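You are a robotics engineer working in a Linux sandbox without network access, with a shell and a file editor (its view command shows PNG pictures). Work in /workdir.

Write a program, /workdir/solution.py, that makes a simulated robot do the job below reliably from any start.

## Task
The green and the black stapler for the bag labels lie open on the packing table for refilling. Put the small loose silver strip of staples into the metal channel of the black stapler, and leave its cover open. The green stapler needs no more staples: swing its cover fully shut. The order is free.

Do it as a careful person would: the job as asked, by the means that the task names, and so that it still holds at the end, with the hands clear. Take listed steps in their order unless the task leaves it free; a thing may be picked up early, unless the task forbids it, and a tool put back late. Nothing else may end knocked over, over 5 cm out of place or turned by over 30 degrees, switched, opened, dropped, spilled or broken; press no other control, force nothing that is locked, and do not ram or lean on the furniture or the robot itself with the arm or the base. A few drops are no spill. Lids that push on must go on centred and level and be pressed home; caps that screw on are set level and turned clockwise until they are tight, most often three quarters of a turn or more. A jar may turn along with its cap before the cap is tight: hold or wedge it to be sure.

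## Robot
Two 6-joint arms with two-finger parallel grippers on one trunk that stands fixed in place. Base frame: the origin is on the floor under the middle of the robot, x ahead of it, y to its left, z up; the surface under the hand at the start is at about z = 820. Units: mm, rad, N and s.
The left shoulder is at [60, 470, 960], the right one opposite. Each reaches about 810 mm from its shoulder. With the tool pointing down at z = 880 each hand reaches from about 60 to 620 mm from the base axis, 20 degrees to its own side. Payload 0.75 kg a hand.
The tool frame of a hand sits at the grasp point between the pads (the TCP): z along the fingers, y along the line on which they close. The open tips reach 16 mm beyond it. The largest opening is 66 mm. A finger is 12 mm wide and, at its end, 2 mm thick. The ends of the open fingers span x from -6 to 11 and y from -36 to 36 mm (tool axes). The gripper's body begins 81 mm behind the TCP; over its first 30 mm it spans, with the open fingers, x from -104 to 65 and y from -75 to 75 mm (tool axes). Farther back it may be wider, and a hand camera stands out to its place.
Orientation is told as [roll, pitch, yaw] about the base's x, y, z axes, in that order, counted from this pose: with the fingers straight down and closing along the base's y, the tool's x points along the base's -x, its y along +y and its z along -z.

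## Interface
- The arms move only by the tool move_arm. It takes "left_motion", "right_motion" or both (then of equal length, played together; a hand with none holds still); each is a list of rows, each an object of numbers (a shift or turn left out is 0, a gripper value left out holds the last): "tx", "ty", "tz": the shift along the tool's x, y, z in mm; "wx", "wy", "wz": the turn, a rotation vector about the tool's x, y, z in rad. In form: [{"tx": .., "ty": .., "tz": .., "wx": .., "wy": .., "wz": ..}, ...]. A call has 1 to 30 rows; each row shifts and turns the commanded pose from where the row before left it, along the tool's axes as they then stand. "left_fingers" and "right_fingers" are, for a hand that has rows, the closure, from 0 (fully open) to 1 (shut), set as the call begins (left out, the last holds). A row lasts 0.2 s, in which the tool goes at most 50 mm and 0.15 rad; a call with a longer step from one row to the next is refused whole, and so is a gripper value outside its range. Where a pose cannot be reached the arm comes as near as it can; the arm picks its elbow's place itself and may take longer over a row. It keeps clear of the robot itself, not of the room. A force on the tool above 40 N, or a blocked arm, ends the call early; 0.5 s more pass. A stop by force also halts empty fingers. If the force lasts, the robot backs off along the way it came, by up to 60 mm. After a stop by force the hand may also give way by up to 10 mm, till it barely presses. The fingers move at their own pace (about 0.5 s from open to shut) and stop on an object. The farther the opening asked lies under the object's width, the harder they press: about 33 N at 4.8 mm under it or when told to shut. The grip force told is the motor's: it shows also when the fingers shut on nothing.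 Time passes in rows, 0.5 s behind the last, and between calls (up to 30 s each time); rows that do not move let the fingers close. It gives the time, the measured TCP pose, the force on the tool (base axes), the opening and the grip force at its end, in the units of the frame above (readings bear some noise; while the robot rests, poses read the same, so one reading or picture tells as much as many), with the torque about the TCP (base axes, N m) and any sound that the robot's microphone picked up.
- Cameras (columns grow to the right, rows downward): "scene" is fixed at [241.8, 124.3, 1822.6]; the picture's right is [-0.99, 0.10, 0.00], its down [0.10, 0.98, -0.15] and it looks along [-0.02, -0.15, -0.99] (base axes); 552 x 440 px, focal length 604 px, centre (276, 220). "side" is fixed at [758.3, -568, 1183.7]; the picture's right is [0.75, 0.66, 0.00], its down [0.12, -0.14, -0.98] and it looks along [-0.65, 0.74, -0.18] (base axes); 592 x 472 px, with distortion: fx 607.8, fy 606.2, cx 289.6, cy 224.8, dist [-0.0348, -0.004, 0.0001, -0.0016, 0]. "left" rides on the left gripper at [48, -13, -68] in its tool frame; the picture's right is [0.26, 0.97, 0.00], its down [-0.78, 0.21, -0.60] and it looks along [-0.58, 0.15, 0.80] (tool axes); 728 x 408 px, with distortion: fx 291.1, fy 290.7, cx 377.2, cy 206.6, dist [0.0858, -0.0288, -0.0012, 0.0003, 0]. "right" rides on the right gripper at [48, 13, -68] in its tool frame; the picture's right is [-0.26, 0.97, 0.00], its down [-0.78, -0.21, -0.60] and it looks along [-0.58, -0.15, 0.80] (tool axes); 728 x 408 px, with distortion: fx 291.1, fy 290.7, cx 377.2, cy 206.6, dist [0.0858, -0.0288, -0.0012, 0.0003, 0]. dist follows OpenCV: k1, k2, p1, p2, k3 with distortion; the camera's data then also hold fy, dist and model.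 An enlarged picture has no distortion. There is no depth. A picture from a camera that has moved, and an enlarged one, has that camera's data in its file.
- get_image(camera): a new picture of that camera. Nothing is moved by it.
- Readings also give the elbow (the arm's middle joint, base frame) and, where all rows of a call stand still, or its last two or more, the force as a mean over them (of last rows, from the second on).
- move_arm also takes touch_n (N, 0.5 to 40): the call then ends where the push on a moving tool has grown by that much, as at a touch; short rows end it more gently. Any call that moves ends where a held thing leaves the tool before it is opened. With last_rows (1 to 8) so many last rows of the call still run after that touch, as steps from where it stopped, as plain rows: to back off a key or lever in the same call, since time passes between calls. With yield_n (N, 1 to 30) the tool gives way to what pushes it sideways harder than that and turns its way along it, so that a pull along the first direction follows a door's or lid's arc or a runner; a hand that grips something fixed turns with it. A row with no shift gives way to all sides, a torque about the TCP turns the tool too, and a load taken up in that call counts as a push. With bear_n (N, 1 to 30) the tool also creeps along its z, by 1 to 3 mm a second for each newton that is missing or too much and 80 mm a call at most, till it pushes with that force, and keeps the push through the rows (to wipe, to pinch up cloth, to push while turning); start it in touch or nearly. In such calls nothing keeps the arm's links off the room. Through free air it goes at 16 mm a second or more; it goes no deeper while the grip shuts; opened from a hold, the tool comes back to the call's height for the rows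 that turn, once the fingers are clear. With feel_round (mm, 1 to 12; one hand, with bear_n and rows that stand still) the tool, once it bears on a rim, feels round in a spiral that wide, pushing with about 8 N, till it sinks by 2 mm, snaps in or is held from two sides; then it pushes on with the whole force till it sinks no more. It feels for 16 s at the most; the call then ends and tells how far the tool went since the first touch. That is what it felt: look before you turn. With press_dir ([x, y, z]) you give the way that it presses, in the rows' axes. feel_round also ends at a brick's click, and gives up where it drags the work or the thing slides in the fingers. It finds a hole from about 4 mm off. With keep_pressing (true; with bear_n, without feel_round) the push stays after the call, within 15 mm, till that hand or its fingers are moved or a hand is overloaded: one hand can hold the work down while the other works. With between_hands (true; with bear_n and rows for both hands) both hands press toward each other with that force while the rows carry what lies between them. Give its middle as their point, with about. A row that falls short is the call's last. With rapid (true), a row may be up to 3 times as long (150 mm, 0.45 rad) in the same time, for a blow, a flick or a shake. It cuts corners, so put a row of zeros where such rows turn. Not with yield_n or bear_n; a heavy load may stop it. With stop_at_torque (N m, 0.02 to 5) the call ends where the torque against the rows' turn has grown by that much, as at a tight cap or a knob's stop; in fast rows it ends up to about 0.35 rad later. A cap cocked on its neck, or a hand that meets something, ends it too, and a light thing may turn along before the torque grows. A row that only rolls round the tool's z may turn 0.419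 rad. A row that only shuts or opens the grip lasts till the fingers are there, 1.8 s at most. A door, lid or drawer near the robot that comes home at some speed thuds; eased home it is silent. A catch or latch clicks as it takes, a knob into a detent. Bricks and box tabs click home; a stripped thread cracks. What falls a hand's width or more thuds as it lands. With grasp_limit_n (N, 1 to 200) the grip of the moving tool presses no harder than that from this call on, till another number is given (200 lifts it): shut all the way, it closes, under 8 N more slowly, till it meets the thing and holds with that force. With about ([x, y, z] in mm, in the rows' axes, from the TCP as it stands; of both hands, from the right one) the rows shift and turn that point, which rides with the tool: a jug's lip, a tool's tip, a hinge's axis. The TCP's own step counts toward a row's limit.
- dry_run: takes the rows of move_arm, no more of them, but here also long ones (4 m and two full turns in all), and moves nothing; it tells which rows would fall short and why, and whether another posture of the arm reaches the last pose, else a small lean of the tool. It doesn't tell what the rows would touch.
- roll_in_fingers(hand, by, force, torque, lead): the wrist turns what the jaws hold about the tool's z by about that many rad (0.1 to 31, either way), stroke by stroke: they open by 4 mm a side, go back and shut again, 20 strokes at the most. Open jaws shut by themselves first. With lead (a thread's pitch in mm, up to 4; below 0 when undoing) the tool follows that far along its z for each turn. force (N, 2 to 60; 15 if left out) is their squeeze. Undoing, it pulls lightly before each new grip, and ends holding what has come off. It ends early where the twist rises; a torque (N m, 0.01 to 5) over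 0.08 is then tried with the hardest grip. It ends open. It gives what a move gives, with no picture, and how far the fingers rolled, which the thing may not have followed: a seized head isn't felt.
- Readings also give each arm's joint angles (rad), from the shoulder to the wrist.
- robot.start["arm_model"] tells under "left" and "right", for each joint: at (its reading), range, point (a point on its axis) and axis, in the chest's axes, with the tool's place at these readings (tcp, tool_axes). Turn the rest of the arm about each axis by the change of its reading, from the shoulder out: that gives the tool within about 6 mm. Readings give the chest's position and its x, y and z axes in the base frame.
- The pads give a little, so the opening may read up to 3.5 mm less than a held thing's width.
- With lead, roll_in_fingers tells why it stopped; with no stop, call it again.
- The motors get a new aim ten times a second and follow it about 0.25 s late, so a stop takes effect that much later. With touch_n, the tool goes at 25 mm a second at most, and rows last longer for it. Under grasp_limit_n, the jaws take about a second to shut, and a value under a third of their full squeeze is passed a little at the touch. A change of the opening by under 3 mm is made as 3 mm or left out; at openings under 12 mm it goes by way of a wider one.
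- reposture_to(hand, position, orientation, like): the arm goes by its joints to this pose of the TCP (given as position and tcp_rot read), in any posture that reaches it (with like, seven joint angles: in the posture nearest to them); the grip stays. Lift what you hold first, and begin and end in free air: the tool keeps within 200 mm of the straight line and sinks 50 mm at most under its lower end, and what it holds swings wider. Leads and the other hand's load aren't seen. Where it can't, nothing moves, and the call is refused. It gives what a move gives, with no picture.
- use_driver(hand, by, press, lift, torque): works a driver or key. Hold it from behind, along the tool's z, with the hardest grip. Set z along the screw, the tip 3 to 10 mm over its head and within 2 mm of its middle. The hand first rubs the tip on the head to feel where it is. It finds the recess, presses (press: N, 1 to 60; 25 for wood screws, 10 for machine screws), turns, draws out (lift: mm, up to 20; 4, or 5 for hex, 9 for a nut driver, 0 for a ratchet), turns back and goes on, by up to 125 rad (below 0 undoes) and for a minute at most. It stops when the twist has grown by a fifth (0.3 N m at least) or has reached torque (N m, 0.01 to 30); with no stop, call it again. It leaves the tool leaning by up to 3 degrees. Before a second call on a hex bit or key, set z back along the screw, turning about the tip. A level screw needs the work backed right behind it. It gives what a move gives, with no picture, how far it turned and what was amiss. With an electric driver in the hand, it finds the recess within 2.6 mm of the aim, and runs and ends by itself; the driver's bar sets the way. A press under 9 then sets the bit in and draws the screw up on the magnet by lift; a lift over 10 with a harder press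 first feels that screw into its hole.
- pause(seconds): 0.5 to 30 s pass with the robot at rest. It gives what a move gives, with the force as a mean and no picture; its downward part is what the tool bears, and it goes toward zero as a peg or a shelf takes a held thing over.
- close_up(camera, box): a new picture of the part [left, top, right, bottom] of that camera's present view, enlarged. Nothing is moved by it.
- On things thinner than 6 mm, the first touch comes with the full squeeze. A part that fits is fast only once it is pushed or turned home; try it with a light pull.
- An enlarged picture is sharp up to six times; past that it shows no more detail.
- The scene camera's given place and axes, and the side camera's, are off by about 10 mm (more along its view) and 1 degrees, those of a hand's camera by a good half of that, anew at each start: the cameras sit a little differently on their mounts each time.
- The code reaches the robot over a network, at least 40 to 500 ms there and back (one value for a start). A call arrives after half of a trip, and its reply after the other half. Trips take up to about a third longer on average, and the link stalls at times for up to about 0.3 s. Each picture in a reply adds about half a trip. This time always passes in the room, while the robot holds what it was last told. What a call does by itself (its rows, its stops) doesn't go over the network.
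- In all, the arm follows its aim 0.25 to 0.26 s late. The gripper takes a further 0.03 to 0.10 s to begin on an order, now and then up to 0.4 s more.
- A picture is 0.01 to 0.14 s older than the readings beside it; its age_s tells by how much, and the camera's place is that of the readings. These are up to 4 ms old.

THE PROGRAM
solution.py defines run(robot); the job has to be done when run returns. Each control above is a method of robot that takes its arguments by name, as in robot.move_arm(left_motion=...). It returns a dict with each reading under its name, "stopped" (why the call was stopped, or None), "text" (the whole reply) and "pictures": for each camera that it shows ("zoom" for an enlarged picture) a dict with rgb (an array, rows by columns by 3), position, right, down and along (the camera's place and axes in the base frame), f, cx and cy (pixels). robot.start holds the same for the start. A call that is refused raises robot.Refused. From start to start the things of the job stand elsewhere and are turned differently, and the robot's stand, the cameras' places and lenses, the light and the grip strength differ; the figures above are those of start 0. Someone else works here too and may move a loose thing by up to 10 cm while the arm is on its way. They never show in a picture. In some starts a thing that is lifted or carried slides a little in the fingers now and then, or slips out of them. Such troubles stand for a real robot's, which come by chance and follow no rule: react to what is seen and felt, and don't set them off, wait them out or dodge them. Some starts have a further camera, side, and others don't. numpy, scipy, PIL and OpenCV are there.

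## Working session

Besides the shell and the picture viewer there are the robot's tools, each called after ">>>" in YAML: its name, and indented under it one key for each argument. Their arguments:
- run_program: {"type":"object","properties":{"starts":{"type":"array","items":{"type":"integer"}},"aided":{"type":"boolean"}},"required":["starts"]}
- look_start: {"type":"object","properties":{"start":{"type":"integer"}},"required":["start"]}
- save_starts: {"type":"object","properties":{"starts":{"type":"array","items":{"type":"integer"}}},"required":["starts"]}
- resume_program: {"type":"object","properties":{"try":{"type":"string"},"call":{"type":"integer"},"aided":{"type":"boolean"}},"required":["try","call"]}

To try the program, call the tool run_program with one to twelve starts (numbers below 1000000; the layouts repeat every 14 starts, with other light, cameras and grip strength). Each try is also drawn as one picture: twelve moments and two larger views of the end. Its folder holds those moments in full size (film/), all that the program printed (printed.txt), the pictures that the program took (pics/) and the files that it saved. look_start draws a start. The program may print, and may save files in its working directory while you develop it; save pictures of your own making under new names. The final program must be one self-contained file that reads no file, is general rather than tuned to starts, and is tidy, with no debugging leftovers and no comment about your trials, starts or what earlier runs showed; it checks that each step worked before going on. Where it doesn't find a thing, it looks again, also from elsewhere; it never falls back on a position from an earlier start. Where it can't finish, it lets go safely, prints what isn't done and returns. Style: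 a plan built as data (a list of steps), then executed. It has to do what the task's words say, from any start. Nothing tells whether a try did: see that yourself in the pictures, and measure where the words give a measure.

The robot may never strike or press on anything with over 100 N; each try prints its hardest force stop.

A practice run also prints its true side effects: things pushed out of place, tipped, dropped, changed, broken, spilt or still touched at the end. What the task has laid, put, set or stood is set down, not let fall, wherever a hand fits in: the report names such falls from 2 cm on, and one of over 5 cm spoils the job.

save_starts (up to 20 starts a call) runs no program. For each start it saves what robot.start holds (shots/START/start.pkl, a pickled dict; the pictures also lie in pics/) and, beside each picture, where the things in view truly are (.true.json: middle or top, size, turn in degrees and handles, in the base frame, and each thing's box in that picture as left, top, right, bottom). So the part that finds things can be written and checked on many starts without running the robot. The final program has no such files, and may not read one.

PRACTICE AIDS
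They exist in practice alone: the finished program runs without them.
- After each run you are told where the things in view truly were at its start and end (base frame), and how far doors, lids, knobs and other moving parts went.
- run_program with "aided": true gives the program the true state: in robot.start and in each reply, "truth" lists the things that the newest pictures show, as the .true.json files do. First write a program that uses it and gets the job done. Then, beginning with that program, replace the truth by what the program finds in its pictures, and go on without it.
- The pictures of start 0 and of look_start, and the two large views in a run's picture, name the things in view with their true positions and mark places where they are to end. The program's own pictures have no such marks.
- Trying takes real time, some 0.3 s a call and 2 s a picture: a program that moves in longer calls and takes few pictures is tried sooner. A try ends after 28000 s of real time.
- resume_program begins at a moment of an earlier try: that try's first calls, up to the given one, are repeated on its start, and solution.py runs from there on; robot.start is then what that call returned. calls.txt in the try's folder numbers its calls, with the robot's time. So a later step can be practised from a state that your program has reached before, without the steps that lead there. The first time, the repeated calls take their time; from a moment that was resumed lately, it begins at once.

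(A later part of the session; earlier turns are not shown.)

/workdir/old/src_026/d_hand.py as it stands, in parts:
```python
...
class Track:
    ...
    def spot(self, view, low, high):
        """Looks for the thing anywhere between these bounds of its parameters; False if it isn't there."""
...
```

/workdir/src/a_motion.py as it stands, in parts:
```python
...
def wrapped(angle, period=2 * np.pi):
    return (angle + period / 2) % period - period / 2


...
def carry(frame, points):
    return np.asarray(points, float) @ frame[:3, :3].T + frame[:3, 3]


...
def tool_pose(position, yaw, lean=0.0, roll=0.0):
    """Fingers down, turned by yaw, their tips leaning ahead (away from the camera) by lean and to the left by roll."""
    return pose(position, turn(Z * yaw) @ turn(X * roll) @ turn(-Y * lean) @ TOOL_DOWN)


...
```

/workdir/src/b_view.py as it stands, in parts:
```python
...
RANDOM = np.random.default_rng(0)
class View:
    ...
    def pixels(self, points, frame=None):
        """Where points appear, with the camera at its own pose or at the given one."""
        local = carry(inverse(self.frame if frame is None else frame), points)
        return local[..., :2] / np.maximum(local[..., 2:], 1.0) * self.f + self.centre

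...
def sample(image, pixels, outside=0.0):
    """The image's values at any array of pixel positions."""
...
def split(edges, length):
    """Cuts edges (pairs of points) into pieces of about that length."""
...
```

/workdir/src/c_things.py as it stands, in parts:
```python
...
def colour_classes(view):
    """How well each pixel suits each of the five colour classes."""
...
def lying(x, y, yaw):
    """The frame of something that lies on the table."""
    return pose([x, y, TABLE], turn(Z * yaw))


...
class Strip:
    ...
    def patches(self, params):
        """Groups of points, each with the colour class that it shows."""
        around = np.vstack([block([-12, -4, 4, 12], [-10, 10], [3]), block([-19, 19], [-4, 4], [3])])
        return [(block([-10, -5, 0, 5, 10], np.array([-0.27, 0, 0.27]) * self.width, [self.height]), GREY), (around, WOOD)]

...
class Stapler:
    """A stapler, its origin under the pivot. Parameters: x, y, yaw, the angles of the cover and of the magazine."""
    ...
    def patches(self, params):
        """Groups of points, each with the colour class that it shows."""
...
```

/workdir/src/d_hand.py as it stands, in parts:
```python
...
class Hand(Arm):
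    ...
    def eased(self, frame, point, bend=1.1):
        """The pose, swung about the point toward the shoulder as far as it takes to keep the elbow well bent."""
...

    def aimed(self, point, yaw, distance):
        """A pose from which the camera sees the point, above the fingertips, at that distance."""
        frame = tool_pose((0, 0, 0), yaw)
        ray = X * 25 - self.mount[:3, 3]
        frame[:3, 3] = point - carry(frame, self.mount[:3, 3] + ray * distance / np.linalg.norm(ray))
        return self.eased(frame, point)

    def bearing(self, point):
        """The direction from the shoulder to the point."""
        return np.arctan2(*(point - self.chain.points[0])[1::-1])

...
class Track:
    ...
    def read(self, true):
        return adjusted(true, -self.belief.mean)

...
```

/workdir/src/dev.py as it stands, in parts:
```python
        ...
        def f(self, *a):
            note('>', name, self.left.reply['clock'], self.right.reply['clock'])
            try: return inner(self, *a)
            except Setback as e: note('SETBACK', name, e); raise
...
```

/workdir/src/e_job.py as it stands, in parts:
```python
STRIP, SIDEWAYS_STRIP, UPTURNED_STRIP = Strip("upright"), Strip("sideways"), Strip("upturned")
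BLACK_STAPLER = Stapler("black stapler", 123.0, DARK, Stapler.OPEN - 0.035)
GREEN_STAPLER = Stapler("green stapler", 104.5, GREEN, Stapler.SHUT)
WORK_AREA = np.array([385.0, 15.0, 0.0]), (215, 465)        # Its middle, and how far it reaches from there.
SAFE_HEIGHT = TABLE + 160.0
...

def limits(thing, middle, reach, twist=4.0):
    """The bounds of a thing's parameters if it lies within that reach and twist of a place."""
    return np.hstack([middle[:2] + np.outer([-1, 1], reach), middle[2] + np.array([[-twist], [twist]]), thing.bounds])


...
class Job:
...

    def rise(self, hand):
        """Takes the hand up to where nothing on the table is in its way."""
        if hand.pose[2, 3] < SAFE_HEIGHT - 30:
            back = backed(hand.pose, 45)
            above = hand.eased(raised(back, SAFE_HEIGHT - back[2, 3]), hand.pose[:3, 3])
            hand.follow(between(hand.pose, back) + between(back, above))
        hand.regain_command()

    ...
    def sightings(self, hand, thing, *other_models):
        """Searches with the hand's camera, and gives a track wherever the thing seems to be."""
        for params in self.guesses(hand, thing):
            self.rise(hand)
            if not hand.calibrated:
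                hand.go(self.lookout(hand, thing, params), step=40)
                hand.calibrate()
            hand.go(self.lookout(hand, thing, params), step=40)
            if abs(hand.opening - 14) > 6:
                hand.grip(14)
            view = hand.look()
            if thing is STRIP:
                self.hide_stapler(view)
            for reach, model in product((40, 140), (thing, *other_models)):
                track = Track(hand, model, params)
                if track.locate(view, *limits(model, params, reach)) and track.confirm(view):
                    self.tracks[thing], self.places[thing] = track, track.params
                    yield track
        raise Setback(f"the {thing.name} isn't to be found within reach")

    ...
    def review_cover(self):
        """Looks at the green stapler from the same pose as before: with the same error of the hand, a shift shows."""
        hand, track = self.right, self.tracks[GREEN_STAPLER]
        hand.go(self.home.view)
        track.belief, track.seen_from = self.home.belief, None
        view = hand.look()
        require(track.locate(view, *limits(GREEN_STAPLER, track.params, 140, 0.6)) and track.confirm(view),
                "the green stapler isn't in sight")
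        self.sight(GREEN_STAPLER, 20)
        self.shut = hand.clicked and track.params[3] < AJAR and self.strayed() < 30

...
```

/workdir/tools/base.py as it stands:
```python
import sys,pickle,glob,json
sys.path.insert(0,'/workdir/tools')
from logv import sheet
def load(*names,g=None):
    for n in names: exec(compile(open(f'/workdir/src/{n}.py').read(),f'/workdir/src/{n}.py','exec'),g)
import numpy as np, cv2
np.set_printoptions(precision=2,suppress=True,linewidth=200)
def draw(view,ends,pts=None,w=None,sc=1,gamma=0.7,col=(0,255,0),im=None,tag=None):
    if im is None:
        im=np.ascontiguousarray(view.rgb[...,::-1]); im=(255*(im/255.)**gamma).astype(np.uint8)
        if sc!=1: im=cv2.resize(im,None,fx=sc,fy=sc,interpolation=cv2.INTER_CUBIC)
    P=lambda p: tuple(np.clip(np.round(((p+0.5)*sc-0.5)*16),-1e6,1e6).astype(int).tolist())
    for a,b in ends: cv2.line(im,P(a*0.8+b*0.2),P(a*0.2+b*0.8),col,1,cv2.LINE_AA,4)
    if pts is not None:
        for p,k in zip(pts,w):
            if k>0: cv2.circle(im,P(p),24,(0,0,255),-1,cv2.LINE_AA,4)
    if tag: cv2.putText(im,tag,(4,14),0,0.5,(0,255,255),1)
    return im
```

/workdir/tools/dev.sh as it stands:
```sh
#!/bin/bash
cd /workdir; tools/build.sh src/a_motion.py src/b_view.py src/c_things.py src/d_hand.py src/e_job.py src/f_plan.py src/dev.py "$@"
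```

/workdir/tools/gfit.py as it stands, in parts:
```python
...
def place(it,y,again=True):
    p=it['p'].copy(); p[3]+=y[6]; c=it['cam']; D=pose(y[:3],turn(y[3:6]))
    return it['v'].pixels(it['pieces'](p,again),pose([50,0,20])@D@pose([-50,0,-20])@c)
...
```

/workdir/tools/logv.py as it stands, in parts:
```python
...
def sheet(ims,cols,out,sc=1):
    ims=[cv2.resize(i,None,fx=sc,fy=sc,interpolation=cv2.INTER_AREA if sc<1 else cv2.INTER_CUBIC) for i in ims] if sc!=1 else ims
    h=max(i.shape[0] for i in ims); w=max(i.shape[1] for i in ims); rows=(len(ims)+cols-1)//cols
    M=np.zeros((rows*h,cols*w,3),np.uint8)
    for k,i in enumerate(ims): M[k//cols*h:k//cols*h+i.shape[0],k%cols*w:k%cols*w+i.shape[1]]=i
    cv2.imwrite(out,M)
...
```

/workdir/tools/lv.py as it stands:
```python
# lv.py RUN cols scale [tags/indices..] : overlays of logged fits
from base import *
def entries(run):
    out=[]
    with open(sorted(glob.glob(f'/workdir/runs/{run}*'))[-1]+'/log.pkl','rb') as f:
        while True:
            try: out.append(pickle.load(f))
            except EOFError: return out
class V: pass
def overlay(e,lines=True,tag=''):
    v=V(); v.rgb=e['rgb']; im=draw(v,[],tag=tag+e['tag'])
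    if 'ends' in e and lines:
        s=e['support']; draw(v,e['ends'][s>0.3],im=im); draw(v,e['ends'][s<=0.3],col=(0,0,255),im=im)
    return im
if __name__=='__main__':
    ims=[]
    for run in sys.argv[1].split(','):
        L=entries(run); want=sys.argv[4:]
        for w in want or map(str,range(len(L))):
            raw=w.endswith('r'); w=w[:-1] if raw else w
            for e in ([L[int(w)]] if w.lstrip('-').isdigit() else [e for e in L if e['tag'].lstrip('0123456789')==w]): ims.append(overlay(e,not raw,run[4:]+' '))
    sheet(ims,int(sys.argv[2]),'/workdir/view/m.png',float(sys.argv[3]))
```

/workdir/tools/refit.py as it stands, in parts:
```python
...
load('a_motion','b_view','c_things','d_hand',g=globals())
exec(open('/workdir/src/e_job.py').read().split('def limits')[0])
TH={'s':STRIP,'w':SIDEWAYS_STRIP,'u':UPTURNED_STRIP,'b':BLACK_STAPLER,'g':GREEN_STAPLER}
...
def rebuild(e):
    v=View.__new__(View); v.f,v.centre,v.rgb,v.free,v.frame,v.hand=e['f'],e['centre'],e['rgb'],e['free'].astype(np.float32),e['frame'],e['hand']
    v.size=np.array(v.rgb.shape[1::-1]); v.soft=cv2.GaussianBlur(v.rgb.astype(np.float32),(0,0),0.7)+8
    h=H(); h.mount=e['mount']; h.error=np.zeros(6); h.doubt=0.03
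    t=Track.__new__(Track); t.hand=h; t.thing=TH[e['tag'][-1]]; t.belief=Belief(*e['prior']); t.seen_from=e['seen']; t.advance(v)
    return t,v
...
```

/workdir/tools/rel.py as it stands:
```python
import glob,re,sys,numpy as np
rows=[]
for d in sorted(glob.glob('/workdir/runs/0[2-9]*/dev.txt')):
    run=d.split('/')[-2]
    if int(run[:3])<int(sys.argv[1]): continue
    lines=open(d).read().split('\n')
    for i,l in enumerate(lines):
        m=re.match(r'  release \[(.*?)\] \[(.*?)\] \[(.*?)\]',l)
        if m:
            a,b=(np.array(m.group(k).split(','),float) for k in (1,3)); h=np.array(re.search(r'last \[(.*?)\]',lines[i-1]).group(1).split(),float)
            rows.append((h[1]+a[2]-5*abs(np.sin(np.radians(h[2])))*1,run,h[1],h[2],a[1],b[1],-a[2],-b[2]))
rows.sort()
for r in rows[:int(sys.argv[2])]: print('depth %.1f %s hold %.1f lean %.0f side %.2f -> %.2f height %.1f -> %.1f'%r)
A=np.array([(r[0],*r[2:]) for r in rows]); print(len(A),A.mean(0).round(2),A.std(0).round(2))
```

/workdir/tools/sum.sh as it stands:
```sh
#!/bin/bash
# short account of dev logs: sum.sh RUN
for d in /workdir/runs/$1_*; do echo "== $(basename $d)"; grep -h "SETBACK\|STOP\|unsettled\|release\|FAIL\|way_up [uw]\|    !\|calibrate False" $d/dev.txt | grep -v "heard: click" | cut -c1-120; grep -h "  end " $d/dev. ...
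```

```bash
cd /workdir/tools && python3 lv.py 039_start83 3 0.7 0 1 2 3 4 13 14 16 20 22 23 24
```

```text
(no output)
```

View /workdir/view/m.png

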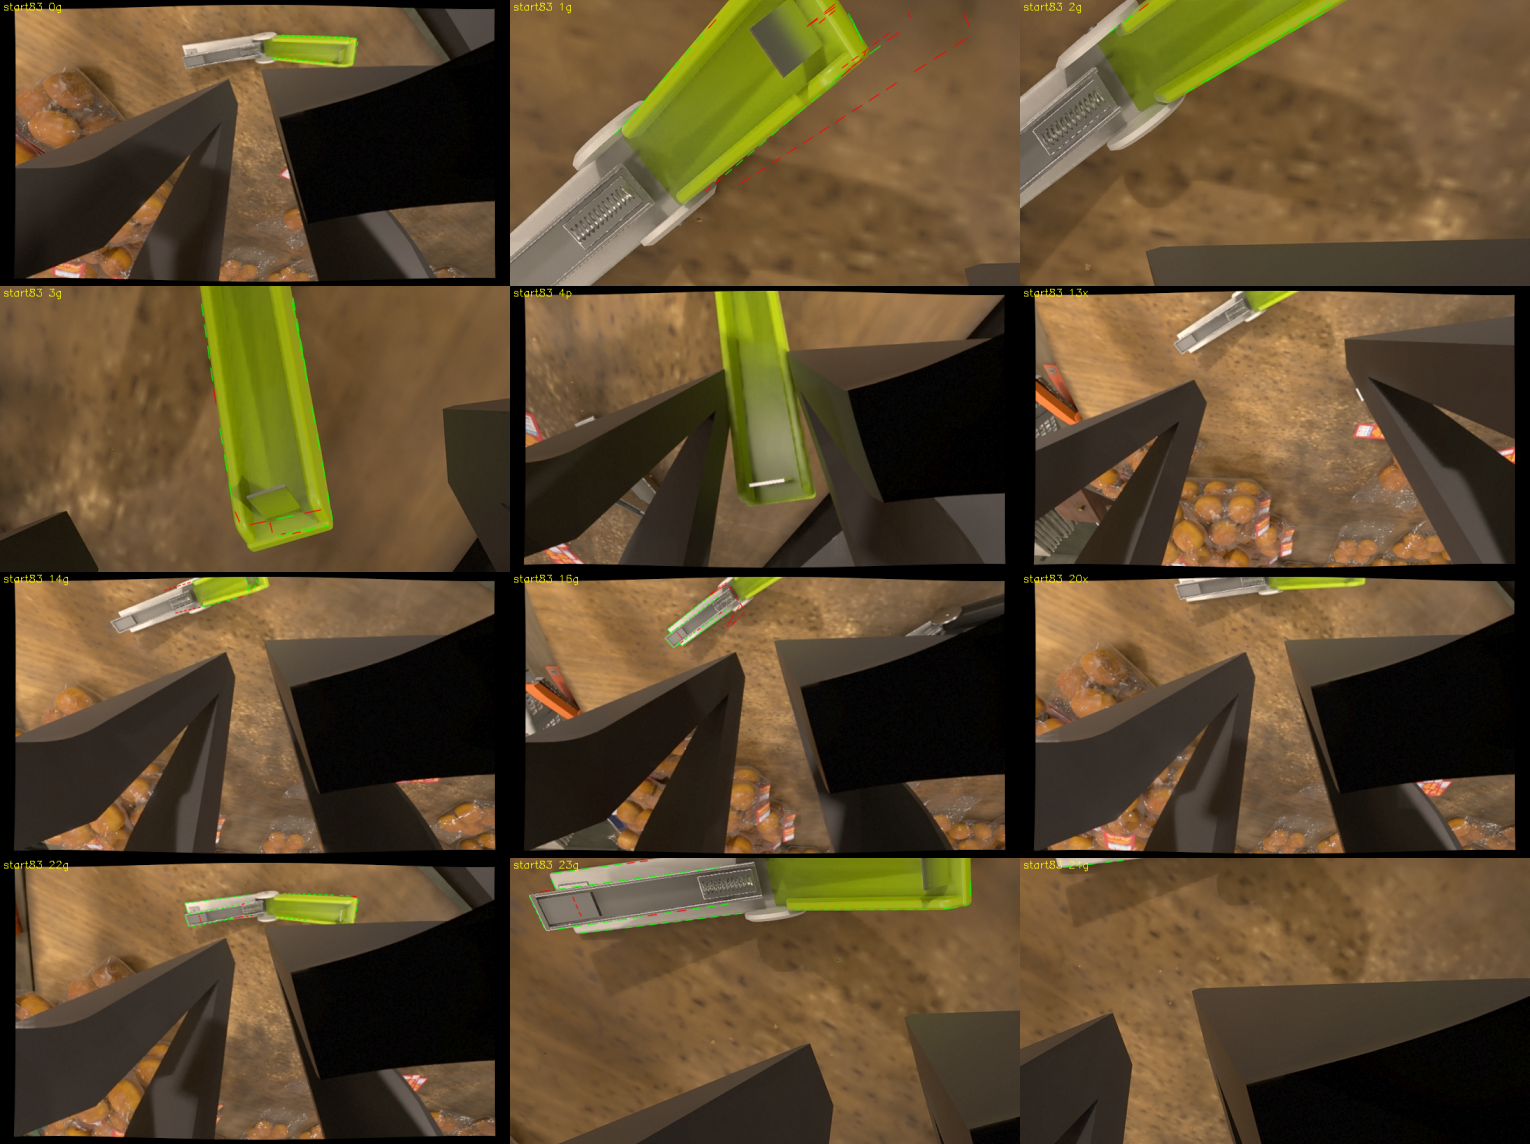

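```bash
cd /workdir && python3 - <<'EOF'
p='src/d_hand.py'; s=open(p).read()
old=s[s.index('    def aimed(self'):s.index('    def bearing(self')]
new='''    def aimed(self, point, yaw, distance):
        """A pose from which the camera sees the point, between the fingertips and the picture's top, at that distance."""
        frame = tool_pose((0, 0, 0), yaw)
        ray = np.r_[self.lens.pixels(np.zeros(3), self.mount) * [1, 0.57] - self.lens.centre, self.lens.f]
        frame[:3, 3] = point - carry(frame @ self.mount, ray * distance / np.linalg.norm(ray))
        return self.eased(frame, point)

'''
s=s.replace(old,new); open(p,'w').write(s)
p='src/e_job.py'; s=open(p).read()
a="product((40, 140), (thing, *other_models))"; assert a in s
s=s.replace(a,"product((40, 140) if thing is STRIP else (140,), (thing, *other_models))")
open(p,'w').write(s)
EOF
cd tools && cat > relocate.py <<'EOF'
# wide colour search on the logged first looks at the staplers
from refit import *
exec('def limits'+open('/workdir/src/e_job.py').read().split('def limits')[1].split('def green_part')[0])
for d in sorted(glob.glob('/workdir/runs/034*')+glob.glob('/workdir/runs/039*')):
    run=d.split('/')[-1]; seen=set(); row=[]
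    for e in entries(run):
        k=e['tag'][-1]
        if 'prior' in e and k in 'gb' and k not in seen:
            seen.add(k); t,v=rebuild(e); p=e['post'][0][6:].copy(); q=p.copy(); q[:2]+=RANDOM.uniform(-40,40,2)
            r,s=spot(v,t.thing,*limits(t.thing,q,140)); row.append(f'{k} {s:.2f} d={np.linalg.norm(r[:2]-p[:2]):3.0f} yaw={np.degrees(wrapped(r[2])):5.0f} cover={np.degrees(r[3]):4.0f}')
    print(run,' | '.join(row),flush=True)
EOF
time python3 relocate.py; cd ..; tools/sum.sh 039 | cut -c1-130; python3 tools/rel.py 39 12 2>&1 | tail -20
```

```text
034_start67 g 1.00 d=  7 yaw=  -47 cover= 134 | b 0.93 d= 22 yaw=  -44 cover= 137
034_start68 g 1.00 d=  4 yaw=  -43 cover= 137 | b 0.97 d= 13 yaw=  -40 cover= 139
034_start69 g 0.94 d= 17 yaw=  -45 cover= 135 | b 0.90 d=  7 yaw=  -46 cover= 139
034_start70 g 1.00 d= 12 yaw=  -46 cover= 138 | b 0.95 d= 10 yaw=  -46 cover= 139
034_start71 g 1.00 d= 10 yaw=  -45 cover= 131 | b 1.00 d= 13 yaw=  -45 cover= 137
034_start72 g 1.00 d= 13 yaw=  -43 cover= 129 | b 0.90 d=  8 yaw=  -44 cover= 137
034_start73 g 1.00 d=  8 yaw=  -43 cover= 139 | b 0.99 d= 11 yaw=  -41 cover= 137
034_start74 g 1.00 d= 12 yaw=  -45 cover= 135 | b 0.94 d=  2 yaw=  -45 cover= 137
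034_start75 g 1.00 d= 14 yaw=  -46 cover= 134 | b 0.84 d= 13 yaw=  -46 cover= 137
034_start76 g 1.00 d= 19 yaw=  -40 cover= 139 | b 1.00 d=  2 yaw=  -42 cover= 139
034_start77 g 1.00 d= 14 yaw=  -45 cover= 131 | b 1.00 d=  3 yaw=  -45 cover= 139
034_start78 g 1.00 d= 16 yaw=  -40 cover= 139 | b 0.75 d=  5 yaw=  -47 cover= 138
039_start81 g 1.00 d=  9 yaw=  -46 cover= 131 | b 0.94 d=  9 yaw=  -45 cover= 139
039_start83 g 0.80 d= 20 yaw=  118 cover=  18 | b 0.63 d= 14 yaw=  -44 cover= 139
039_start86 g 1.00 d= 14 yaw=  -44 cover= 133 | b 0.94 d=  6 yaw=  -45 cover= 137
039_start91 g 1.00 d= 13 yaw=  -46 cover= 136 | b 0.97 d=  7 yaw=  -44 cover= 137
039_start92 g 1.00 d= 11 yaw=  -40 cover= 130 | b 1.00 d=  5 yaw=  -46 cover= 139
039_start93 g 1.00 d= 13 yaw=  -42 cover= 133 | b 1.00 d= 11 yaw=  -47 cover= 139
039_start94 g 1.00 d=  5 yaw=  -46 cover= 138 | b 0.55 d=  4 yaw=  -46 cover= 138
039_start95 g 1.00 d= 11 yaw=  -46 cover= 129 | b 0.95 d=  8 yaw=  -45 cover= 139
039_start96 g 1.00 d=  3 yaw=  -43 cover= 138 | b 0.90 d= 12 yaw=  -40 cover= 137
039_start97 g 1.00 d=  7 yaw=  -46 cover= 136 | b 0.96 d= 12 yaw=  -44 cover= 137
039_start98 g 1.00 d=  3 yaw=  -47 cover= 139 | b 0.71 d= 13 yaw=  -46 cover= 137
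039_start99 g 1.00 d=  4 yaw=  -44 cover= 130 | b 0.95 d=  3 yaw=  -45 cover= 139
== 039_start81
  26b FAIL 0.39 z1.0 tip=[-206.7   35.3  192.1] d=[0. 0. 0.] e=-5.8 [ 3.2 -1.4 -0.8] p=[378.  30.] [-44.4 139.3  14. ]
  release [0.61, 0.21, -0.73] [-0.1  0.8  0.1] [0.37, 0.32, -0.99]
  end 0.81 at 54.4 from 28  end 0.69 at 54.8 from 40
[like 0.72 strayed 7] [like 0.85 strayed 8] 
== 039_start83
  15g FAIL 0.60 z4.0 tip=[103.7 -32.4 215.4] d=[0. 0. 0.] e=-0.2 [-0.6  0.6 -0.1] p=[ 333. -208.] [118.3  21.3  14. ]
SETBACK survey the green stapler isn't where it was
  19g FAIL 0.43 z2.6 tip=[-58.2   0.8 151.6] d=[0. 0. 0.] e=-3.8 [0.4 0.3 0.4] p=[ 324. -177.] [-52.5 103.6  13.9]
SETBACK pinch_cover the green stapler isn't where it was
  24g FAIL 0.42 z2.1 tip=[ 41.   30.2 211.8] d=[0. 0. 0.] e=-3.7 [0.3 0.  0.5] p=[ 323. -177.] [-52.5 136.4  14. ]
SETBACK survey the green stapler isn't where it was
  29g FAIL 0.42 z2.1 tip=[ 39.9  30.5 216.3] d=[0. 0. 0.] e=-1.5 [0.1 0.1 0.5] p=[ 324. -179.] [-52.5 135.7  14. ]
SETBACK survey the green stapler isn't where it was
  33g FAIL 0.44 z4.0 tip=[105.9 -33.3 211.6] d=[0. 0. 0.] e=-4.2 [-1.   2.4  0.5] p=[ 311. -190.] [-244.8   12.1   14. ]
SETBACK survey the green stapler isn't where it was
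  release [4.75, 0.33, -0.07] [0.  0.5 0.2] [4.82, 0.27, -0.09]
  end 0.64 at 50.6 from 28  end 0.31 at 51.0 from 36
0.65 0.63 0.67 0.61 
== 039_start86
  release [2.17, -0.18, -1.15] [ 0.2  0.8 -0.3] [3.69, -0.25, 0.27]
  end 0.85 at 52.6 from 28  end 0.51 at 52.8 from 37
0.71 0.66 0.71 [like 0.58 strayed 4] 0.74 0.66 [like 0.84 strayed 7] [like 0.94 strayed 7] 
== 039_start91
    ! t=150.9 p=[445.4  41.4 882. ] F=31 op=13.7 elbow=0.92 lag=[  3  -7 -12   1   0  -2]  
    ! t=154.9 p=[443.1  36.5 874.3] F=31 op=17.8 elbow=0.88 lag=[  1  -8 -11   3  -1   4]  
  33s FAIL 0.00 z3.6 tip=[-6.7 -1.8 24.1] d=[0. 0. 0.] e=1.2 [-0.6  2.5  1.1] p=[435.  22.] [-148.6]
SETBACK pick_strip the strip of staples isn't where it was
  release [0.36, -0.32, -0.3] [ 0.4  0.1 -0.6] [1.71, -0.61, -0.17]
  end 1.47 at 55.6 from 28  end 1.13 at 55.8 from 38
[like 0.45 strayed 7] [like 0.62 strayed 32] [like 0.91 strayed 10] 
== 039_start92
  unsettled [-2.5  1.3 -2.4] [4, 4, 2]
  unsettled [4.2 0.7 3.1] [4, 0.5, 1.0]
  release [1.89, -0.28, -0.1] [-0.1  0.3 -0.1] [2.16, -0.55, 0.05]
  end 1.25 at 54.0 from 28  end 1.06 at 54.2 from 28
[like 0.63 strayed 20] [like 0.90 strayed 12] [like 0.97 strayed 12] 
== 039_start93
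  26b FAIL 0.00 z1.0 tip=[-236.4   75.9  185.1] d=[0. 0. 0.] e=0.3 [-2.5  3.4  3.2] p=[330.  32.] [-45.4 137.5  13.9]
  30s FAIL 0.00 z3.3 tip=[-0.1 -0.  25. ] d=[0. 0. 0.] e=-0.1 [-2.3  2.5  3.1] p=[268. 241.] [-216.1]
SETBACK pick_strip the strip of staples isn't where it was
  34b FAIL 0.00 z1.0 tip=[-233.3   74.7  183.8] d=[0. 0. 0.] e=0.2 [-2.6  3.2  3.3] p=[330.  32.] [-45.2 137.5  14. ]
  release [3.43, -0.23, -0.65] [-0.   0.6  0.1] [2.34, -0.3, -1.53]
  end 0.80 at 52.6 from 28  end 0.73 at 53.4 from 29
0.71 0.74 [like 0.73 strayed 9] [like 0.86 strayed 15] 
== 039_start94
  unsettled [ 1.7 -0.3  0.6] [5, 0.3, 0.6]
  release [1.4, -0.28, -0.28] [ 0.3  0.2 -0.3] [1.83, -0.08, -0.16]
  end 0.82 at 41.0 from 28  end 0.04 at 66.4 from 45
0.73 [like 0.74 strayed 12] [like 0.93 strayed 17] 
== 039_start95
  26b FAIL 0.00 z1.0 tip=[-204.6   68.7  178.2] d=[0. 0. 0.] e=-5.4 [ 3.6 -1.6 -0.3] p=[377.  30.] [-44.2 138.   14. ]
  release [2.22, 0.25, -0.28] [-0.   0.5 -0.1] [2.09, 0.67, 0.17]
  end 0.85 at 54.6 from 28  end 0.78 at 55.6 from 33
[like 0.73 strayed 7] [like 0.81 strayed 10] 
== 039_start96
    ! t=130.8 p=[445.6  37.8 875.3] F=34 op=17.7 elbow=0.96 lag=[  2 -56   6   2  -6  -1]  
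    STOP t=150.7 p=[457.   -2.8 867.1] F=20 op=0.0 elbow=1.13 lag=[0 0 0 0 0 0] stopped in row 22 (left hand): the held 
SETBACK carry_strip the left arm was stopped in row 22 (left hand): the held thing left the tool
    ! t=242.0 p=[447.    8.9 876.6] F=31 op=18.3 elbow=1.05 lag=[  4 -54   1  -8  -5   9]  
  release [1.22, 0.26, -0.98] [-0.6  0.7 -0.2] [1.2, 0.6, -0.77]
  end 0.70 at 53.6 from 28  end 0.53 at 53.6 from 43
[like 0.73 strayed 4] [like 0.83 strayed 3] 
== 039_start97
  30b FAIL 0.19 z1.0 tip=[-164.9   40.   189. ] d=[0. 0. 0.] e=-1.4 [0.2 3.5 2.4] p=[324.  79.] [-44.8 137.2  14.2]
  release [-2.01, -0.14, -0.32] [ 0.1 -0.1 -0.1] [-1.84, 0.18, -0.04]
  end 0.69 at 41.4 from 28  end 0.23 at 41.6 from 41
[like 0.61 strayed 2] [like 0.85 strayed 8] [like 0.97 strayed 9] 
== 039_start98
    ! t=128.2 p=[ 379.    43.2 1029. ] F=30 op=11.7 elbow=0.93 lag=[-3 -9 -9  4 -2 -4]  
  29w FAIL 0.63 z1.0 tip=[-40.6  15.7 185.8] d=[0. 0. 0.] e=-1.4 [-1.5  2.4  3.8] p=[423. 203.] [-13.9]
  32w FAIL 0.63 z1.0 tip=[ 40.6 -15.9 185.8] d=[0. 0. 0.] e=-1.4 [-1.5  2.4  3.8] p=[423. 203.] [166.3]
  unsettled [1.3 0.6 1. ] [4, 0.5, 1.0]
  release [3.28, 0.2, -0.5] [-0.1  0.9 -0.3] [3.7, 0.9, -0.4]
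  end 0.76 at 52.8 from 28  end 0.58 at 53.2 from 31
0.74 [like 0.72 strayed 4] [like 0.87 strayed 8] 
== 039_start99
  26b FAIL 0.37 z1.0 tip=[-238.7   69.7  175.9] d=[0. 0. 0.] e=-3.1 [ 0.6 -0.   1.5] p=[329. -20.] [-44.4 138.8  14. ]
  unsettled [-0.3  0.3 -2.4] [4, 4, 2]
  unsettled [ 1.1 -0.3 -0.4] [5, 0.3, 0.6]
  release [1.68, 0.15, -0.17] [ 0.3  0.5 -0.2] [2.09, -0.28, 0.24]
  end 1.30 at 54.4 from 28  end 1.27 at 54.8 from 36
[like 0.68 strayed 4] 0.66 [like 0.85 strayed 3] 
depth 0.2 039_start86 hold 1.4 lean 0 side -0.18 -> -0.25 height 1.1 -> -0.3
depth 0.3 039_start99 hold 1.2 lean 8 side 0.15 -> -0.28 height 0.2 -> -0.2
depth 0.4 039_start92 hold 1.9 lean 16 side -0.28 -> -0.55 height 0.1 -> -0.1
depth 0.8 039_start96 hold 3.2 lean 16 side 0.26 -> 0.60 height 1.0 -> 0.8
depth 0.9 039_start81 hold 2.0 lean 4 side 0.21 -> 0.32 height 0.7 -> 1.0
depth 1.0 039_start98 hold 1.5 lean 0 side 0.20 -> 0.90 height 0.5 -> 0.4
depth 1.1 039_start93 hold 1.8 lean -0 side -0.23 -> -0.30 height 0.7 -> 1.5
depth 1.4 039_start97 hold 1.7 lean 0 side -0.14 -> 0.18 height 0.3 -> 0.0
depth 1.5 039_start95 hold 2.1 lean 4 side 0.25 -> 0.67 height 0.3 -> -0.2
depth 1.6 039_start94 hold 3.2 lean 16 side -0.28 -> -0.08 height 0.3 -> 0.2
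depth 2.0 039_start83 hold 2.1 lean 0 side 0.33 -> 0.27 height 0.1 -> 0.1
depth 2.0 039_start91 hold 3.7 lean 16 side -0.32 -> -0.61 height 0.3 -> 0.2
12 [ 1.11  2.15  6.66 -0.    0.07  0.46  0.28] [0.58 0.76 6.93 0.24 0.47 0.33 0.53]
real	0m19.866s
user	0m18.601s
sys	0m1.909s
```

```bash
cd /workdir/tools && cat > patch.py <<'EOF'
from refit import *
exec('def limits'+open('/workdir/src/e_job.py').read().split('def limits')[1].split('def green_part')[0]) if 'def limits(thing' in open('/workdir/src/e_job.py').read() else None
ims=[]
for run in sys.argv[2:]:
    e=next(e for e in entries(run) if 'prior' in e and e['tag'][-1]==sys.argv[1]); t,v=rebuild(e); p=e['post'][0][6:].copy()
    b=np.hstack([p[:2]+np.outer([-1,1],40),[[-4],[4]],t.thing.bounds]); r,s=spot(v,t.thing,*b)
    cl=colour_classes(v); im=draw(v,[],tag=run,gamma=1); f=[]
    for pts,c in t.thing.patches(r[None]):
        px=v.pixels(carry(lying(*r[:3]),np.reshape(pts,(-1,3)))); val=sample(cl[...,c].copy(),px,0.3); f.append(val.mean())
        for q,w in zip(px,val): cv2.circle(im,tuple(np.rint(q).astype(int).tolist()),1,(0,255,0) if w>0.6 else (0,0,255),-1)
    print(run,round(s,2),np.round(f,2)); ims.append(im[:260,100:620])
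sheet(ims,2,'/workdir/view/m.png',1.5)
EOF
python3 patch.py b 039_start94 039_start98 039_start83 034_start78
```

```text
039_start94 0.55 [1.   0.69 0.3  1.   0.61 1.   1.  ]
039_start98 0.71 [0.89 0.95 0.81 1.   0.74 0.99 0.67]
039_start83 0.63 [0.64 0.93 1.   0.61 0.92 0.65 1.  ]
034_start78 0.75 [0.8  1.   1.   0.7  0.96 0.7  1.  ]
```

View /workdir/view/m.png

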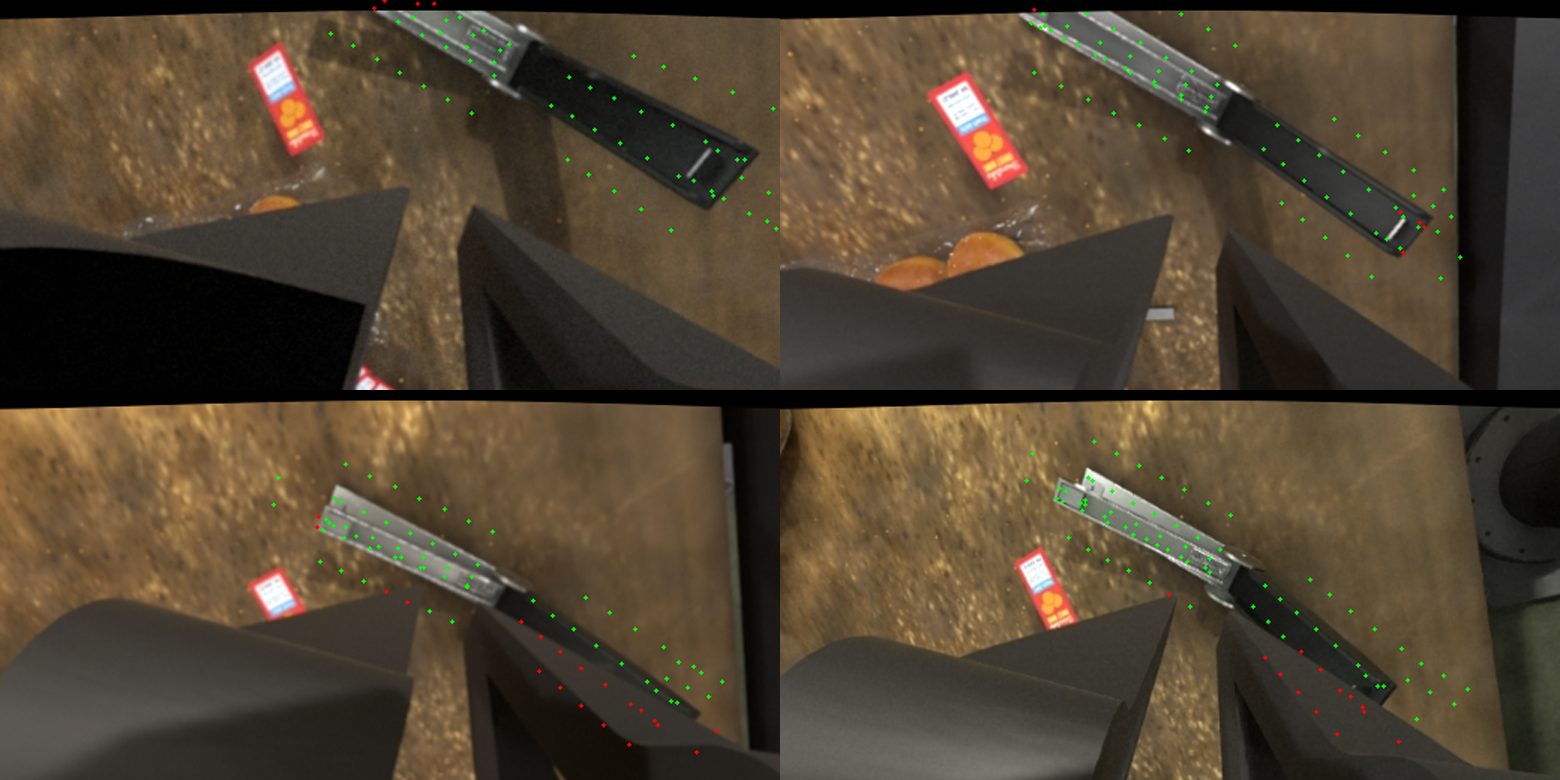

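```bash
cd /workdir && python3 - <<'EOF'
p='src/e_job.py'; s=open(p).read()
old=s[s.index('def limits(thing'):s.index('def green_part')]
s=s.replace(old,'')
s=s.replace('''    def rise(self, hand):''','''    def limits(self, thing, middle, reach):
        """The bounds of a thing's parameters if it lies within that reach of a place."""
        bounds = np.hstack([middle[:2] + np.outer([-1, 1], reach), [[-4], [4]], thing.bounds])
        if thing is GREEN_STAPLER and self.home:        # Once it has been handled, its cover may be at any angle.
            bounds[:, 2], bounds[0, 3] = self.home.belief.mean[8] + np.array([-0.8, 0.8]), Stapler.SHUT
        return bounds

    def rise(self, hand):''')
s=s.replace('*limits(','*self.limits(').replace('track.params, 140, 0.6)','track.params, 140)')
s=s.replace('GREEN, Stapler.SHUT)','GREEN, np.pi / 2)')
s=s.replace('WORK_AREA = np.array([385.0, 15.0, 0.0]), (215, 465)        #','WORK_AREA = np.array([385.0, 15.0]), (215, 465)             #')
open(p,'w').write(s)
EOF
grep -n "limits" src/*.py; awk 'length>125 {print FILENAME": "FNR}' src/[a-f]_*.py; tools/dev.sh; grep -n "33s FAIL" -B12 -A12 runs/039_start91/dev.txt | cut -c1-170;  grep -n "30s FAIL" -B6 -A12 runs/039_start93/dev.txt | cut -c1-170
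```

```text
src/e_job.py:58:    def limits(self, thing, middle, reach):
src/e_job.py:86:            params, score = spot(self.scene, thing, *self.limits(thing, *WORK_AREA))
src/e_job.py:130:                if track.locate(view, *self.limits(model, params, reach)) and track.confirm(view):
src/e_job.py:210:        require(track.locate(view, *self.limits(GREEN_STAPLER, track.params, 140)) and track.confirm(view),
src/e_job.py:330:                if track.locate(track.look(track.thing.body(), 35), *self.limits(track.thing, track.params, 30)):
59-> find_strip 136.5 110.6
60-  29b ok 0.92 z1.0 tip=[-50.6  63.7 170.8] d=[ 1.2 -9.6 -2.6] e=-4.7 [0.5 2.6 1.4] p=[376. -24.] [-44.9 138.   14.3]
61-  spot s 1.00 [438.  25.] 
62-  30s ok 1.00 z1.0 tip=[-21.8  49.9 168.7] d=[ 0.1 -3.3 -2. ] e=-6.7 [1.1 2.9 1.4] p=[436.  27.] [31.2]
63-    ! t=150.9 p=[445.4  41.4 882. ] F=31 op=13.7 elbow=0.92 lag=[  3  -7 -12   1   0  -2]  
64-  spot s 0.99 [438.  27.] 
65-  way_up s [np.float64(1.0), np.float64(0.64)]
66-  31s ok 1.00 z3.8 tip=[-19.8  -9.8  63.4] d=[-5.7 -3.2  6.8] e=1.1 [-0.7  2.5  1.4] p=[435.  22.] [-148.3]
67-> pick_strip 150.9 110.6
68-  way [ 0. 16.  9.]
69-    ! t=154.9 p=[443.1  36.5 874.3] F=31 op=17.8 elbow=0.88 lag=[  1  -8 -11   3  -1   4]  
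70-  32s ok 1.00 z3.3 tip=[-15.2  -7.   55.7] d=[-0.1  0.2  0.1] e=1.2 [-0.6  2.5  1.1] p=[435.  22.] [-148.6]
71:  33s FAIL 0.00 z3.6 tip=[-6.7 -1.8 24.1] d=[0. 0. 0.] e=1.2 [-0.6  2.5  1.1] p=[435.  22.] [-148.6]
72-SETBACK pick_strip the strip of staples isn't where it was
73-> let_go 156.7 110.6
74-> survey 159.4 110.6
75-> inspect_channel 159.4 110.6
76-  34b ok 0.87 z2.8 tip=[ 49.1   0.5 122.3] d=[0.1 0.  0.4] e=-1.8 [-0.   3.5  1.9] p=[377. -24.] [-44.3 138.   14.3]
77-  end 0.01 at 72.0 from 59
78-  35b ok 0.97 z1.8 tip=[34.3 -0.2 60.1] d=[-1.1  0.2  0. ] e=-1.7 [-0.1  3.6  2.2] p=[377. -24.] [-44.3 138.   14.3]
79-  end 0.07 at 28.2 from 28
80-  36b ok 0.96 z1.9 tip=[68.4  0.3 52.1] d=[ 1.3 -0.3 -0.5] e=-2.3 [-0.3  3.6  2.3] p=[377. -24.] [-44.  138.   14.3]
81-  end 0.04 at 42.2 from 38
82-> clear_channel 170.6 110.6
83-> find_strip 170.6 110.6
55-  spot s 1.00 [266. 241.] 
56-  way_up s [np.float64(1.0), np.float64(0.64)]
57-  28s ok 1.00 z3.5 tip=[ 1.6  0.2 58.3] d=[1.2 0.7 1.3] e=-0.1 [-2.4  2.8  3.1] p=[268. 241.] [-216.]
58-> pick_strip 152.4 108.5
59-  way [180.   0.   0.]
60-  29s ok 1.00 z3.1 tip=[-3.2  0.9 59. ] d=[-0.2  0.2 -0. ] e=-0.1 [-2.3  2.5  3.1] p=[268. 241.] [-216.1]
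61:  30s FAIL 0.00 z3.3 tip=[-0.1 -0.  25. ] d=[0. 0. 0.] e=-0.1 [-2.3  2.5  3.1] p=[268. 241.] [-216.1]
62-SETBACK pick_strip the strip of staples isn't where it was
63-> let_go 159.5 108.5
64-> survey 162.7 108.5
65-> inspect_channel 162.7 108.5
66-  31b ok 0.96 z2.0 tip=[ 49.5   1.9 118. ] d=[ 0.   0.  -0.2] e=0.2 [-2.4  3.1  2.9] p=[330.  32.] [-45.4 137.4  14. ]
67-  end 0.02 at 74.0 from 29
68-  32b ok 0.96 z1.5 tip=[35.7  0.3 58.3] d=[-0.1  0.2  0.4] e=0.6 [-2.5  3.3  3.2] p=[330.  32.] [-45.4 137.4  14. ]
69-  end 0.02 at 35.4 from 28
70-  33b ok 0.97 z1.5 tip=[68.1  0.5 48.5] d=[-0.  -0.3 -0.4] e=0.2 [-2.6  3.2  3.3] p=[330.  32.] [-45.2 137.5  14. ]
71-  end 0.03 at 60.6 from 28
72-> clear_channel 173.5 108.5
73-> find_strip 173.5 108.5
```

>>> run_program:
  starts: [83]

```text
start 83: the program ran to its end; ended at 639 s after 363 calls; force stops 0; side effects: none; picture: runs/040_start83/film.png
truly, at the start (base frame, mm): staple strip middle [266.0, 259.0, 822.0], turned -109.0 degrees; black stapler staple channel top [382.0, 28.0, 848.0], turned -45.0 degrees; green stapler cover middle [300.0, -120.0, 865.0], turned to 125.0 degrees (shut 4.0, open 125.0); black stapler cover middle [295.0, 115.0, 872.0], turned to 125.0 degrees (shut 4.0, open 125.0); black stapler magazine middle [372.0, 38.0, 845.0], turned to 14.0 degrees (shut 14.0, open 0.0); green stapler magazine middle [365.0, -185.0, 843.0], turned to 14.0 degrees (shut 14.0, open 0.0); black stapler middle [369.0, 41.0, 835.0], turned -45.0 degrees; green stapler middle [362.0, -182.0, 835.0], turned -45.0 degrees; paper label middle [482.0, 48.0, 820.0], its own corners [[470.0, 16.0, 820.0], [500.0, 19.0, 820.0], [494.0, 80.0, 820.0], [464.0, 77.0, 820.0]], 100%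 lying open; sweet bun middle [514.0, 131.0, 839.0]; sweet bun middle [513.0, 188.0, 838.0]; sweet bun middle [571.0, 129.0, 839.0]; open film bag middle [571.0, 157.0, 835.0]; sweet bun middle [571.0, 187.0, 839.0]; paper label middle [493.0, 305.0, 821.0], its own corners [[492.0, 339.0, 821.0], [465.0, 325.0, 821.0], [494.0, 270.0, 820.0], [521.0, 285.0, 820.0]], 100% lying open; paper label middle [532.0, 262.0, 821.0], its own corners [[498.0, 258.0, 821.0], [514.0, 233.0, 820.0], [566.0, 266.0, 820.0], [550.0, 291.0, 821.0]], 100% lying open
truly, at the end (base frame, mm): staple strip middle [378.0, 32.0, 849.0], turned -44.0 degrees; black stapler staple channel top [382.0, 28.0, 848.0], turned -45.0 degrees; green stapler cover middle [300.0, -120.0, 865.0], turned to 125.0 degrees (shut 4.0, open 125.0); paper label middle [486.0, 368.0, 820.0], its own corners [[452.0, 365.0, 820.0], [467.0, 339.0, 820.0], [520.0, 370.0, 820.0], [505.0, 396.0, 820.0]], 100% lying open; sweet bun middle [560.0, 542.0, 839.0]; sweet bun middle [553.0, 600.0, 839.0]; sweet bun middle [497.0, 719.0, 839.0]; paper label middle [482.0, 322.0, 820.0], its own corners [[475.0, 356.0, 821.0], [451.0, 337.0, 820.0], [489.0, 288.0, 820.0], [513.0, 307.0, 820.0]], 100% lying open; paper label middle [498.0, 326.0, 821.0], its own corners [[502.0, 292.0, 821.0], [527.0, 308.0, 821.0], [494.0, 360.0, 821.0], [469.0, 344.0, 821.0]], 100% lying open; paper label middle [518.0, 332.0, 820.0], its own corners [[518.0, 297.0, 820.0], [545.0, 311.0, 820.0], [518.0, 366.0, 821.0], [491.0, 353.0, 821.0]], 100% lying open; paper label middle [493.0, 305.0, 821.0], its own corners [[492.0, 339.0, 821.0], [465.0, 325.0, 821.0], [494.0, 270.0, 820.0], [521.0, 285.0, 820.0]], 100% lying open; sweet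 bun middle [616.0, 547.0, 839.0]; open film bag middle [614.0, 577.0, 835.0]; paper label middle [508.0, 296.0, 821.0], its own corners [[475.0, 285.0, 821.0], [496.0, 264.0, 820.0], [541.0, 307.0, 820.0], [520.0, 328.0, 821.0]], 100% lying open; foil wrapper middle [418.0, -514.0, 708.0], its own corners [[369.0, -487.0, 700.0], [379.0, -553.0, 700.0], [467.0, -535.0, 701.0], [459.0, -477.0, 700.0]], 90% lying open; sweet bun middle [609.0, 605.0, 838.0]
truly, parts that move: green stapler cover turns from 4 (shut) to 125 (open) degrees: 125 at the start, 125 to 125 on the way, 125 at the end; black stapler cover turns from 4 (shut) to 125 (open) degrees: 125 at the start, 125 to 125 on the way, 125 at the end; black stapler magazine turns from 14 (shut) to 0 (open) degrees: 14 at the start, 14 to 14 on the way, 14 at the end; green stapler magazine turns from 14 (shut) to 0 (open) degrees: 14 at the start, 14 to 14 on the way, 14 at the end
survey: the green stapler isn't to be found within reach
survey: the green stapler isn't where it was
survey: the green stapler isn't where it was
survey: the green stapler isn't where it was
survey: the green stapler isn't to be found within reach
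survey: the green stapler isn't to be found within reach
pick_strip: the strip of staples isn't where it was
carry_strip: the left arm was stopped in row 30 (left hand): the held thing left the tool
carry_strip: the left arm was stopped in row 8 (left hand): the held thing left the tool
Not done: shut the green stapler
Done: put the strip into the black stapler
```

```bash
cd /workdir && head -60 runs/040_start83/dev.txt | cut -c1-170; cd tools; python3 lv.py 040_start83 3 0.7 0 1 2 3 4 5 6 7 8
```

```text
> survey 0.0 0.0
> overview 0.0 0.0
  spot s 0.99 [242. 219.] 
  spot b 0.97 [308.  39.] 
  spot g 1.00 [ 304. -189.] 
  calibrate True [-21.3   0.5  11.3]
  spot g 0.38 [ 299. -130.] 0x
  spot g 0.53 [ 234. -148.] 
  1g FAIL 0.22 z1.0 tip=[-138.4  -23.1  212.1] d=[0. 0. 0.] e=0.0 [-0.  0. -0.] p=[ 234. -148.] [222.8 139.   14. ]
  spot g 0.31 [ 404. -229.] 2x
  spot g 0.36 [ 295. -425.] 3x
  spot g 0.33 [ 510. -402.] 4x
  spot g 0.46 [ 325. -135.] 5x
  spot g 0.49 [ 288. -130.] 6x
SETBACK survey the green stapler isn't to be found within reach
> let_go 4.9 45.3
> survey 4.9 48.0
> overview 4.9 48.0
  spot s 0.99 [242. 219.] 
  spot b 0.96 [306.  40.] 
  spot g 1.00 [ 303. -189.] 
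  spot g 0.39 [ 302. -138.] 7x
  spot g 0.53 [ 281. -111.] 
  8g ok 0.66 z1.0 tip=[-83.7  33.4 215.2] d=[-8.7 -0.6  2.2] e=2.2 [-0.   0.9 -0.2] p=[ 281. -120.] [-93.6 103.   14. ]
  9g FAIL 0.18 z3.6 tip=[-30.  -32.5 214.6] d=[0. 0. 0.] e=1.1 [-0.   0.5 -0.1] p=[ 281. -116.] [-93.7  99.5  14. ]
SETBACK survey the green stapler isn't where it was
> let_go 4.9 70.3
> survey 4.9 73.0
  spot g 0.55 [ 280. -102.] 
  10g FAIL 0.54 z1.0 tip=[ -1.  -36.4 213.3] d=[0. 0. 0.] e=0.0 [0. 0. 0.] p=[ 280. -102.] [-44.2  90.   14. ]
> overview 4.9 75.9
  spot s 0.99 [242. 219.] 
  spot b 0.97 [305.  41.] 
  spot g 1.00 [ 302. -189.] 
  spot g 0.39 [ 300. -139.] 11x
  spot g 0.53 [ 280. -112.] 
  12g ok 0.71 z1.0 tip=[-90.   33.3 214.6] d=[-10.1  -1.2   2.5] e=2.5 [-0.1  1.  -0.2] p=[ 280. -122.] [-94.9 104.1  14. ]
  13g FAIL 0.18 z3.6 tip=[-30.6 -32.  214. ] d=[0. 0. 0.] e=1.2 [-0.   0.5 -0.1] p=[ 280. -117.] [-94.8 100.6  14. ]
SETBACK survey the green stapler isn't where it was
> let_go 4.9 97.3
> survey 4.9 100.1
  spot g 0.53 [ 279. -101.] 
  14g FAIL 0.55 z1.0 tip=[  0.5 -40.4 214.8] d=[0. 0. 0.] e=0.0 [-0. -0.  0.] p=[ 279. -101.] [-44.1  90.   14. ]
> overview 4.9 103.6
  spot s 0.99 [242. 219.] 
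  spot b 0.94 [306.  40.] 
  spot g 1.00 [ 304. -188.] 
  spot g 0.39 [ 304. -137.] 15x
  spot g 0.53 [ 279. -112.] 
  16g ok 0.68 z1.0 tip=[-94.7  32.2 214.5] d=[-14.1  -2.5   4. ] e=4.0 [-0.3  1.  -0.2] p=[ 278. -125.] [-96.9 104.3  14. ]
  17g FAIL 0.14 z3.6 tip=[-31.  -30.8 215.6] d=[0. 0. 0.] e=2.0 [-0.1  0.5 -0.1] p=[ 278. -118.] [-96.  100.8  14. ]
SETBACK survey the green stapler isn't where it was
> let_go 4.9 124.6
> survey 4.9 126.9
  spot g 0.54 [ 281. -103.] 
  18g FAIL 0.55 z1.0 tip=[ -2.4 -39.6 216.8] d=[0. 0. 0.] e=-0.0 [ 0.  0. -0.] p=[ 281. -103.] [-44.2  90.   14. ]
> overview 4.9 130.4
  spot s 1.00 [242. 219.] 
  spot b 0.96 [308.  39.] 
  spot g 1.00 [ 303. -189.] 
```

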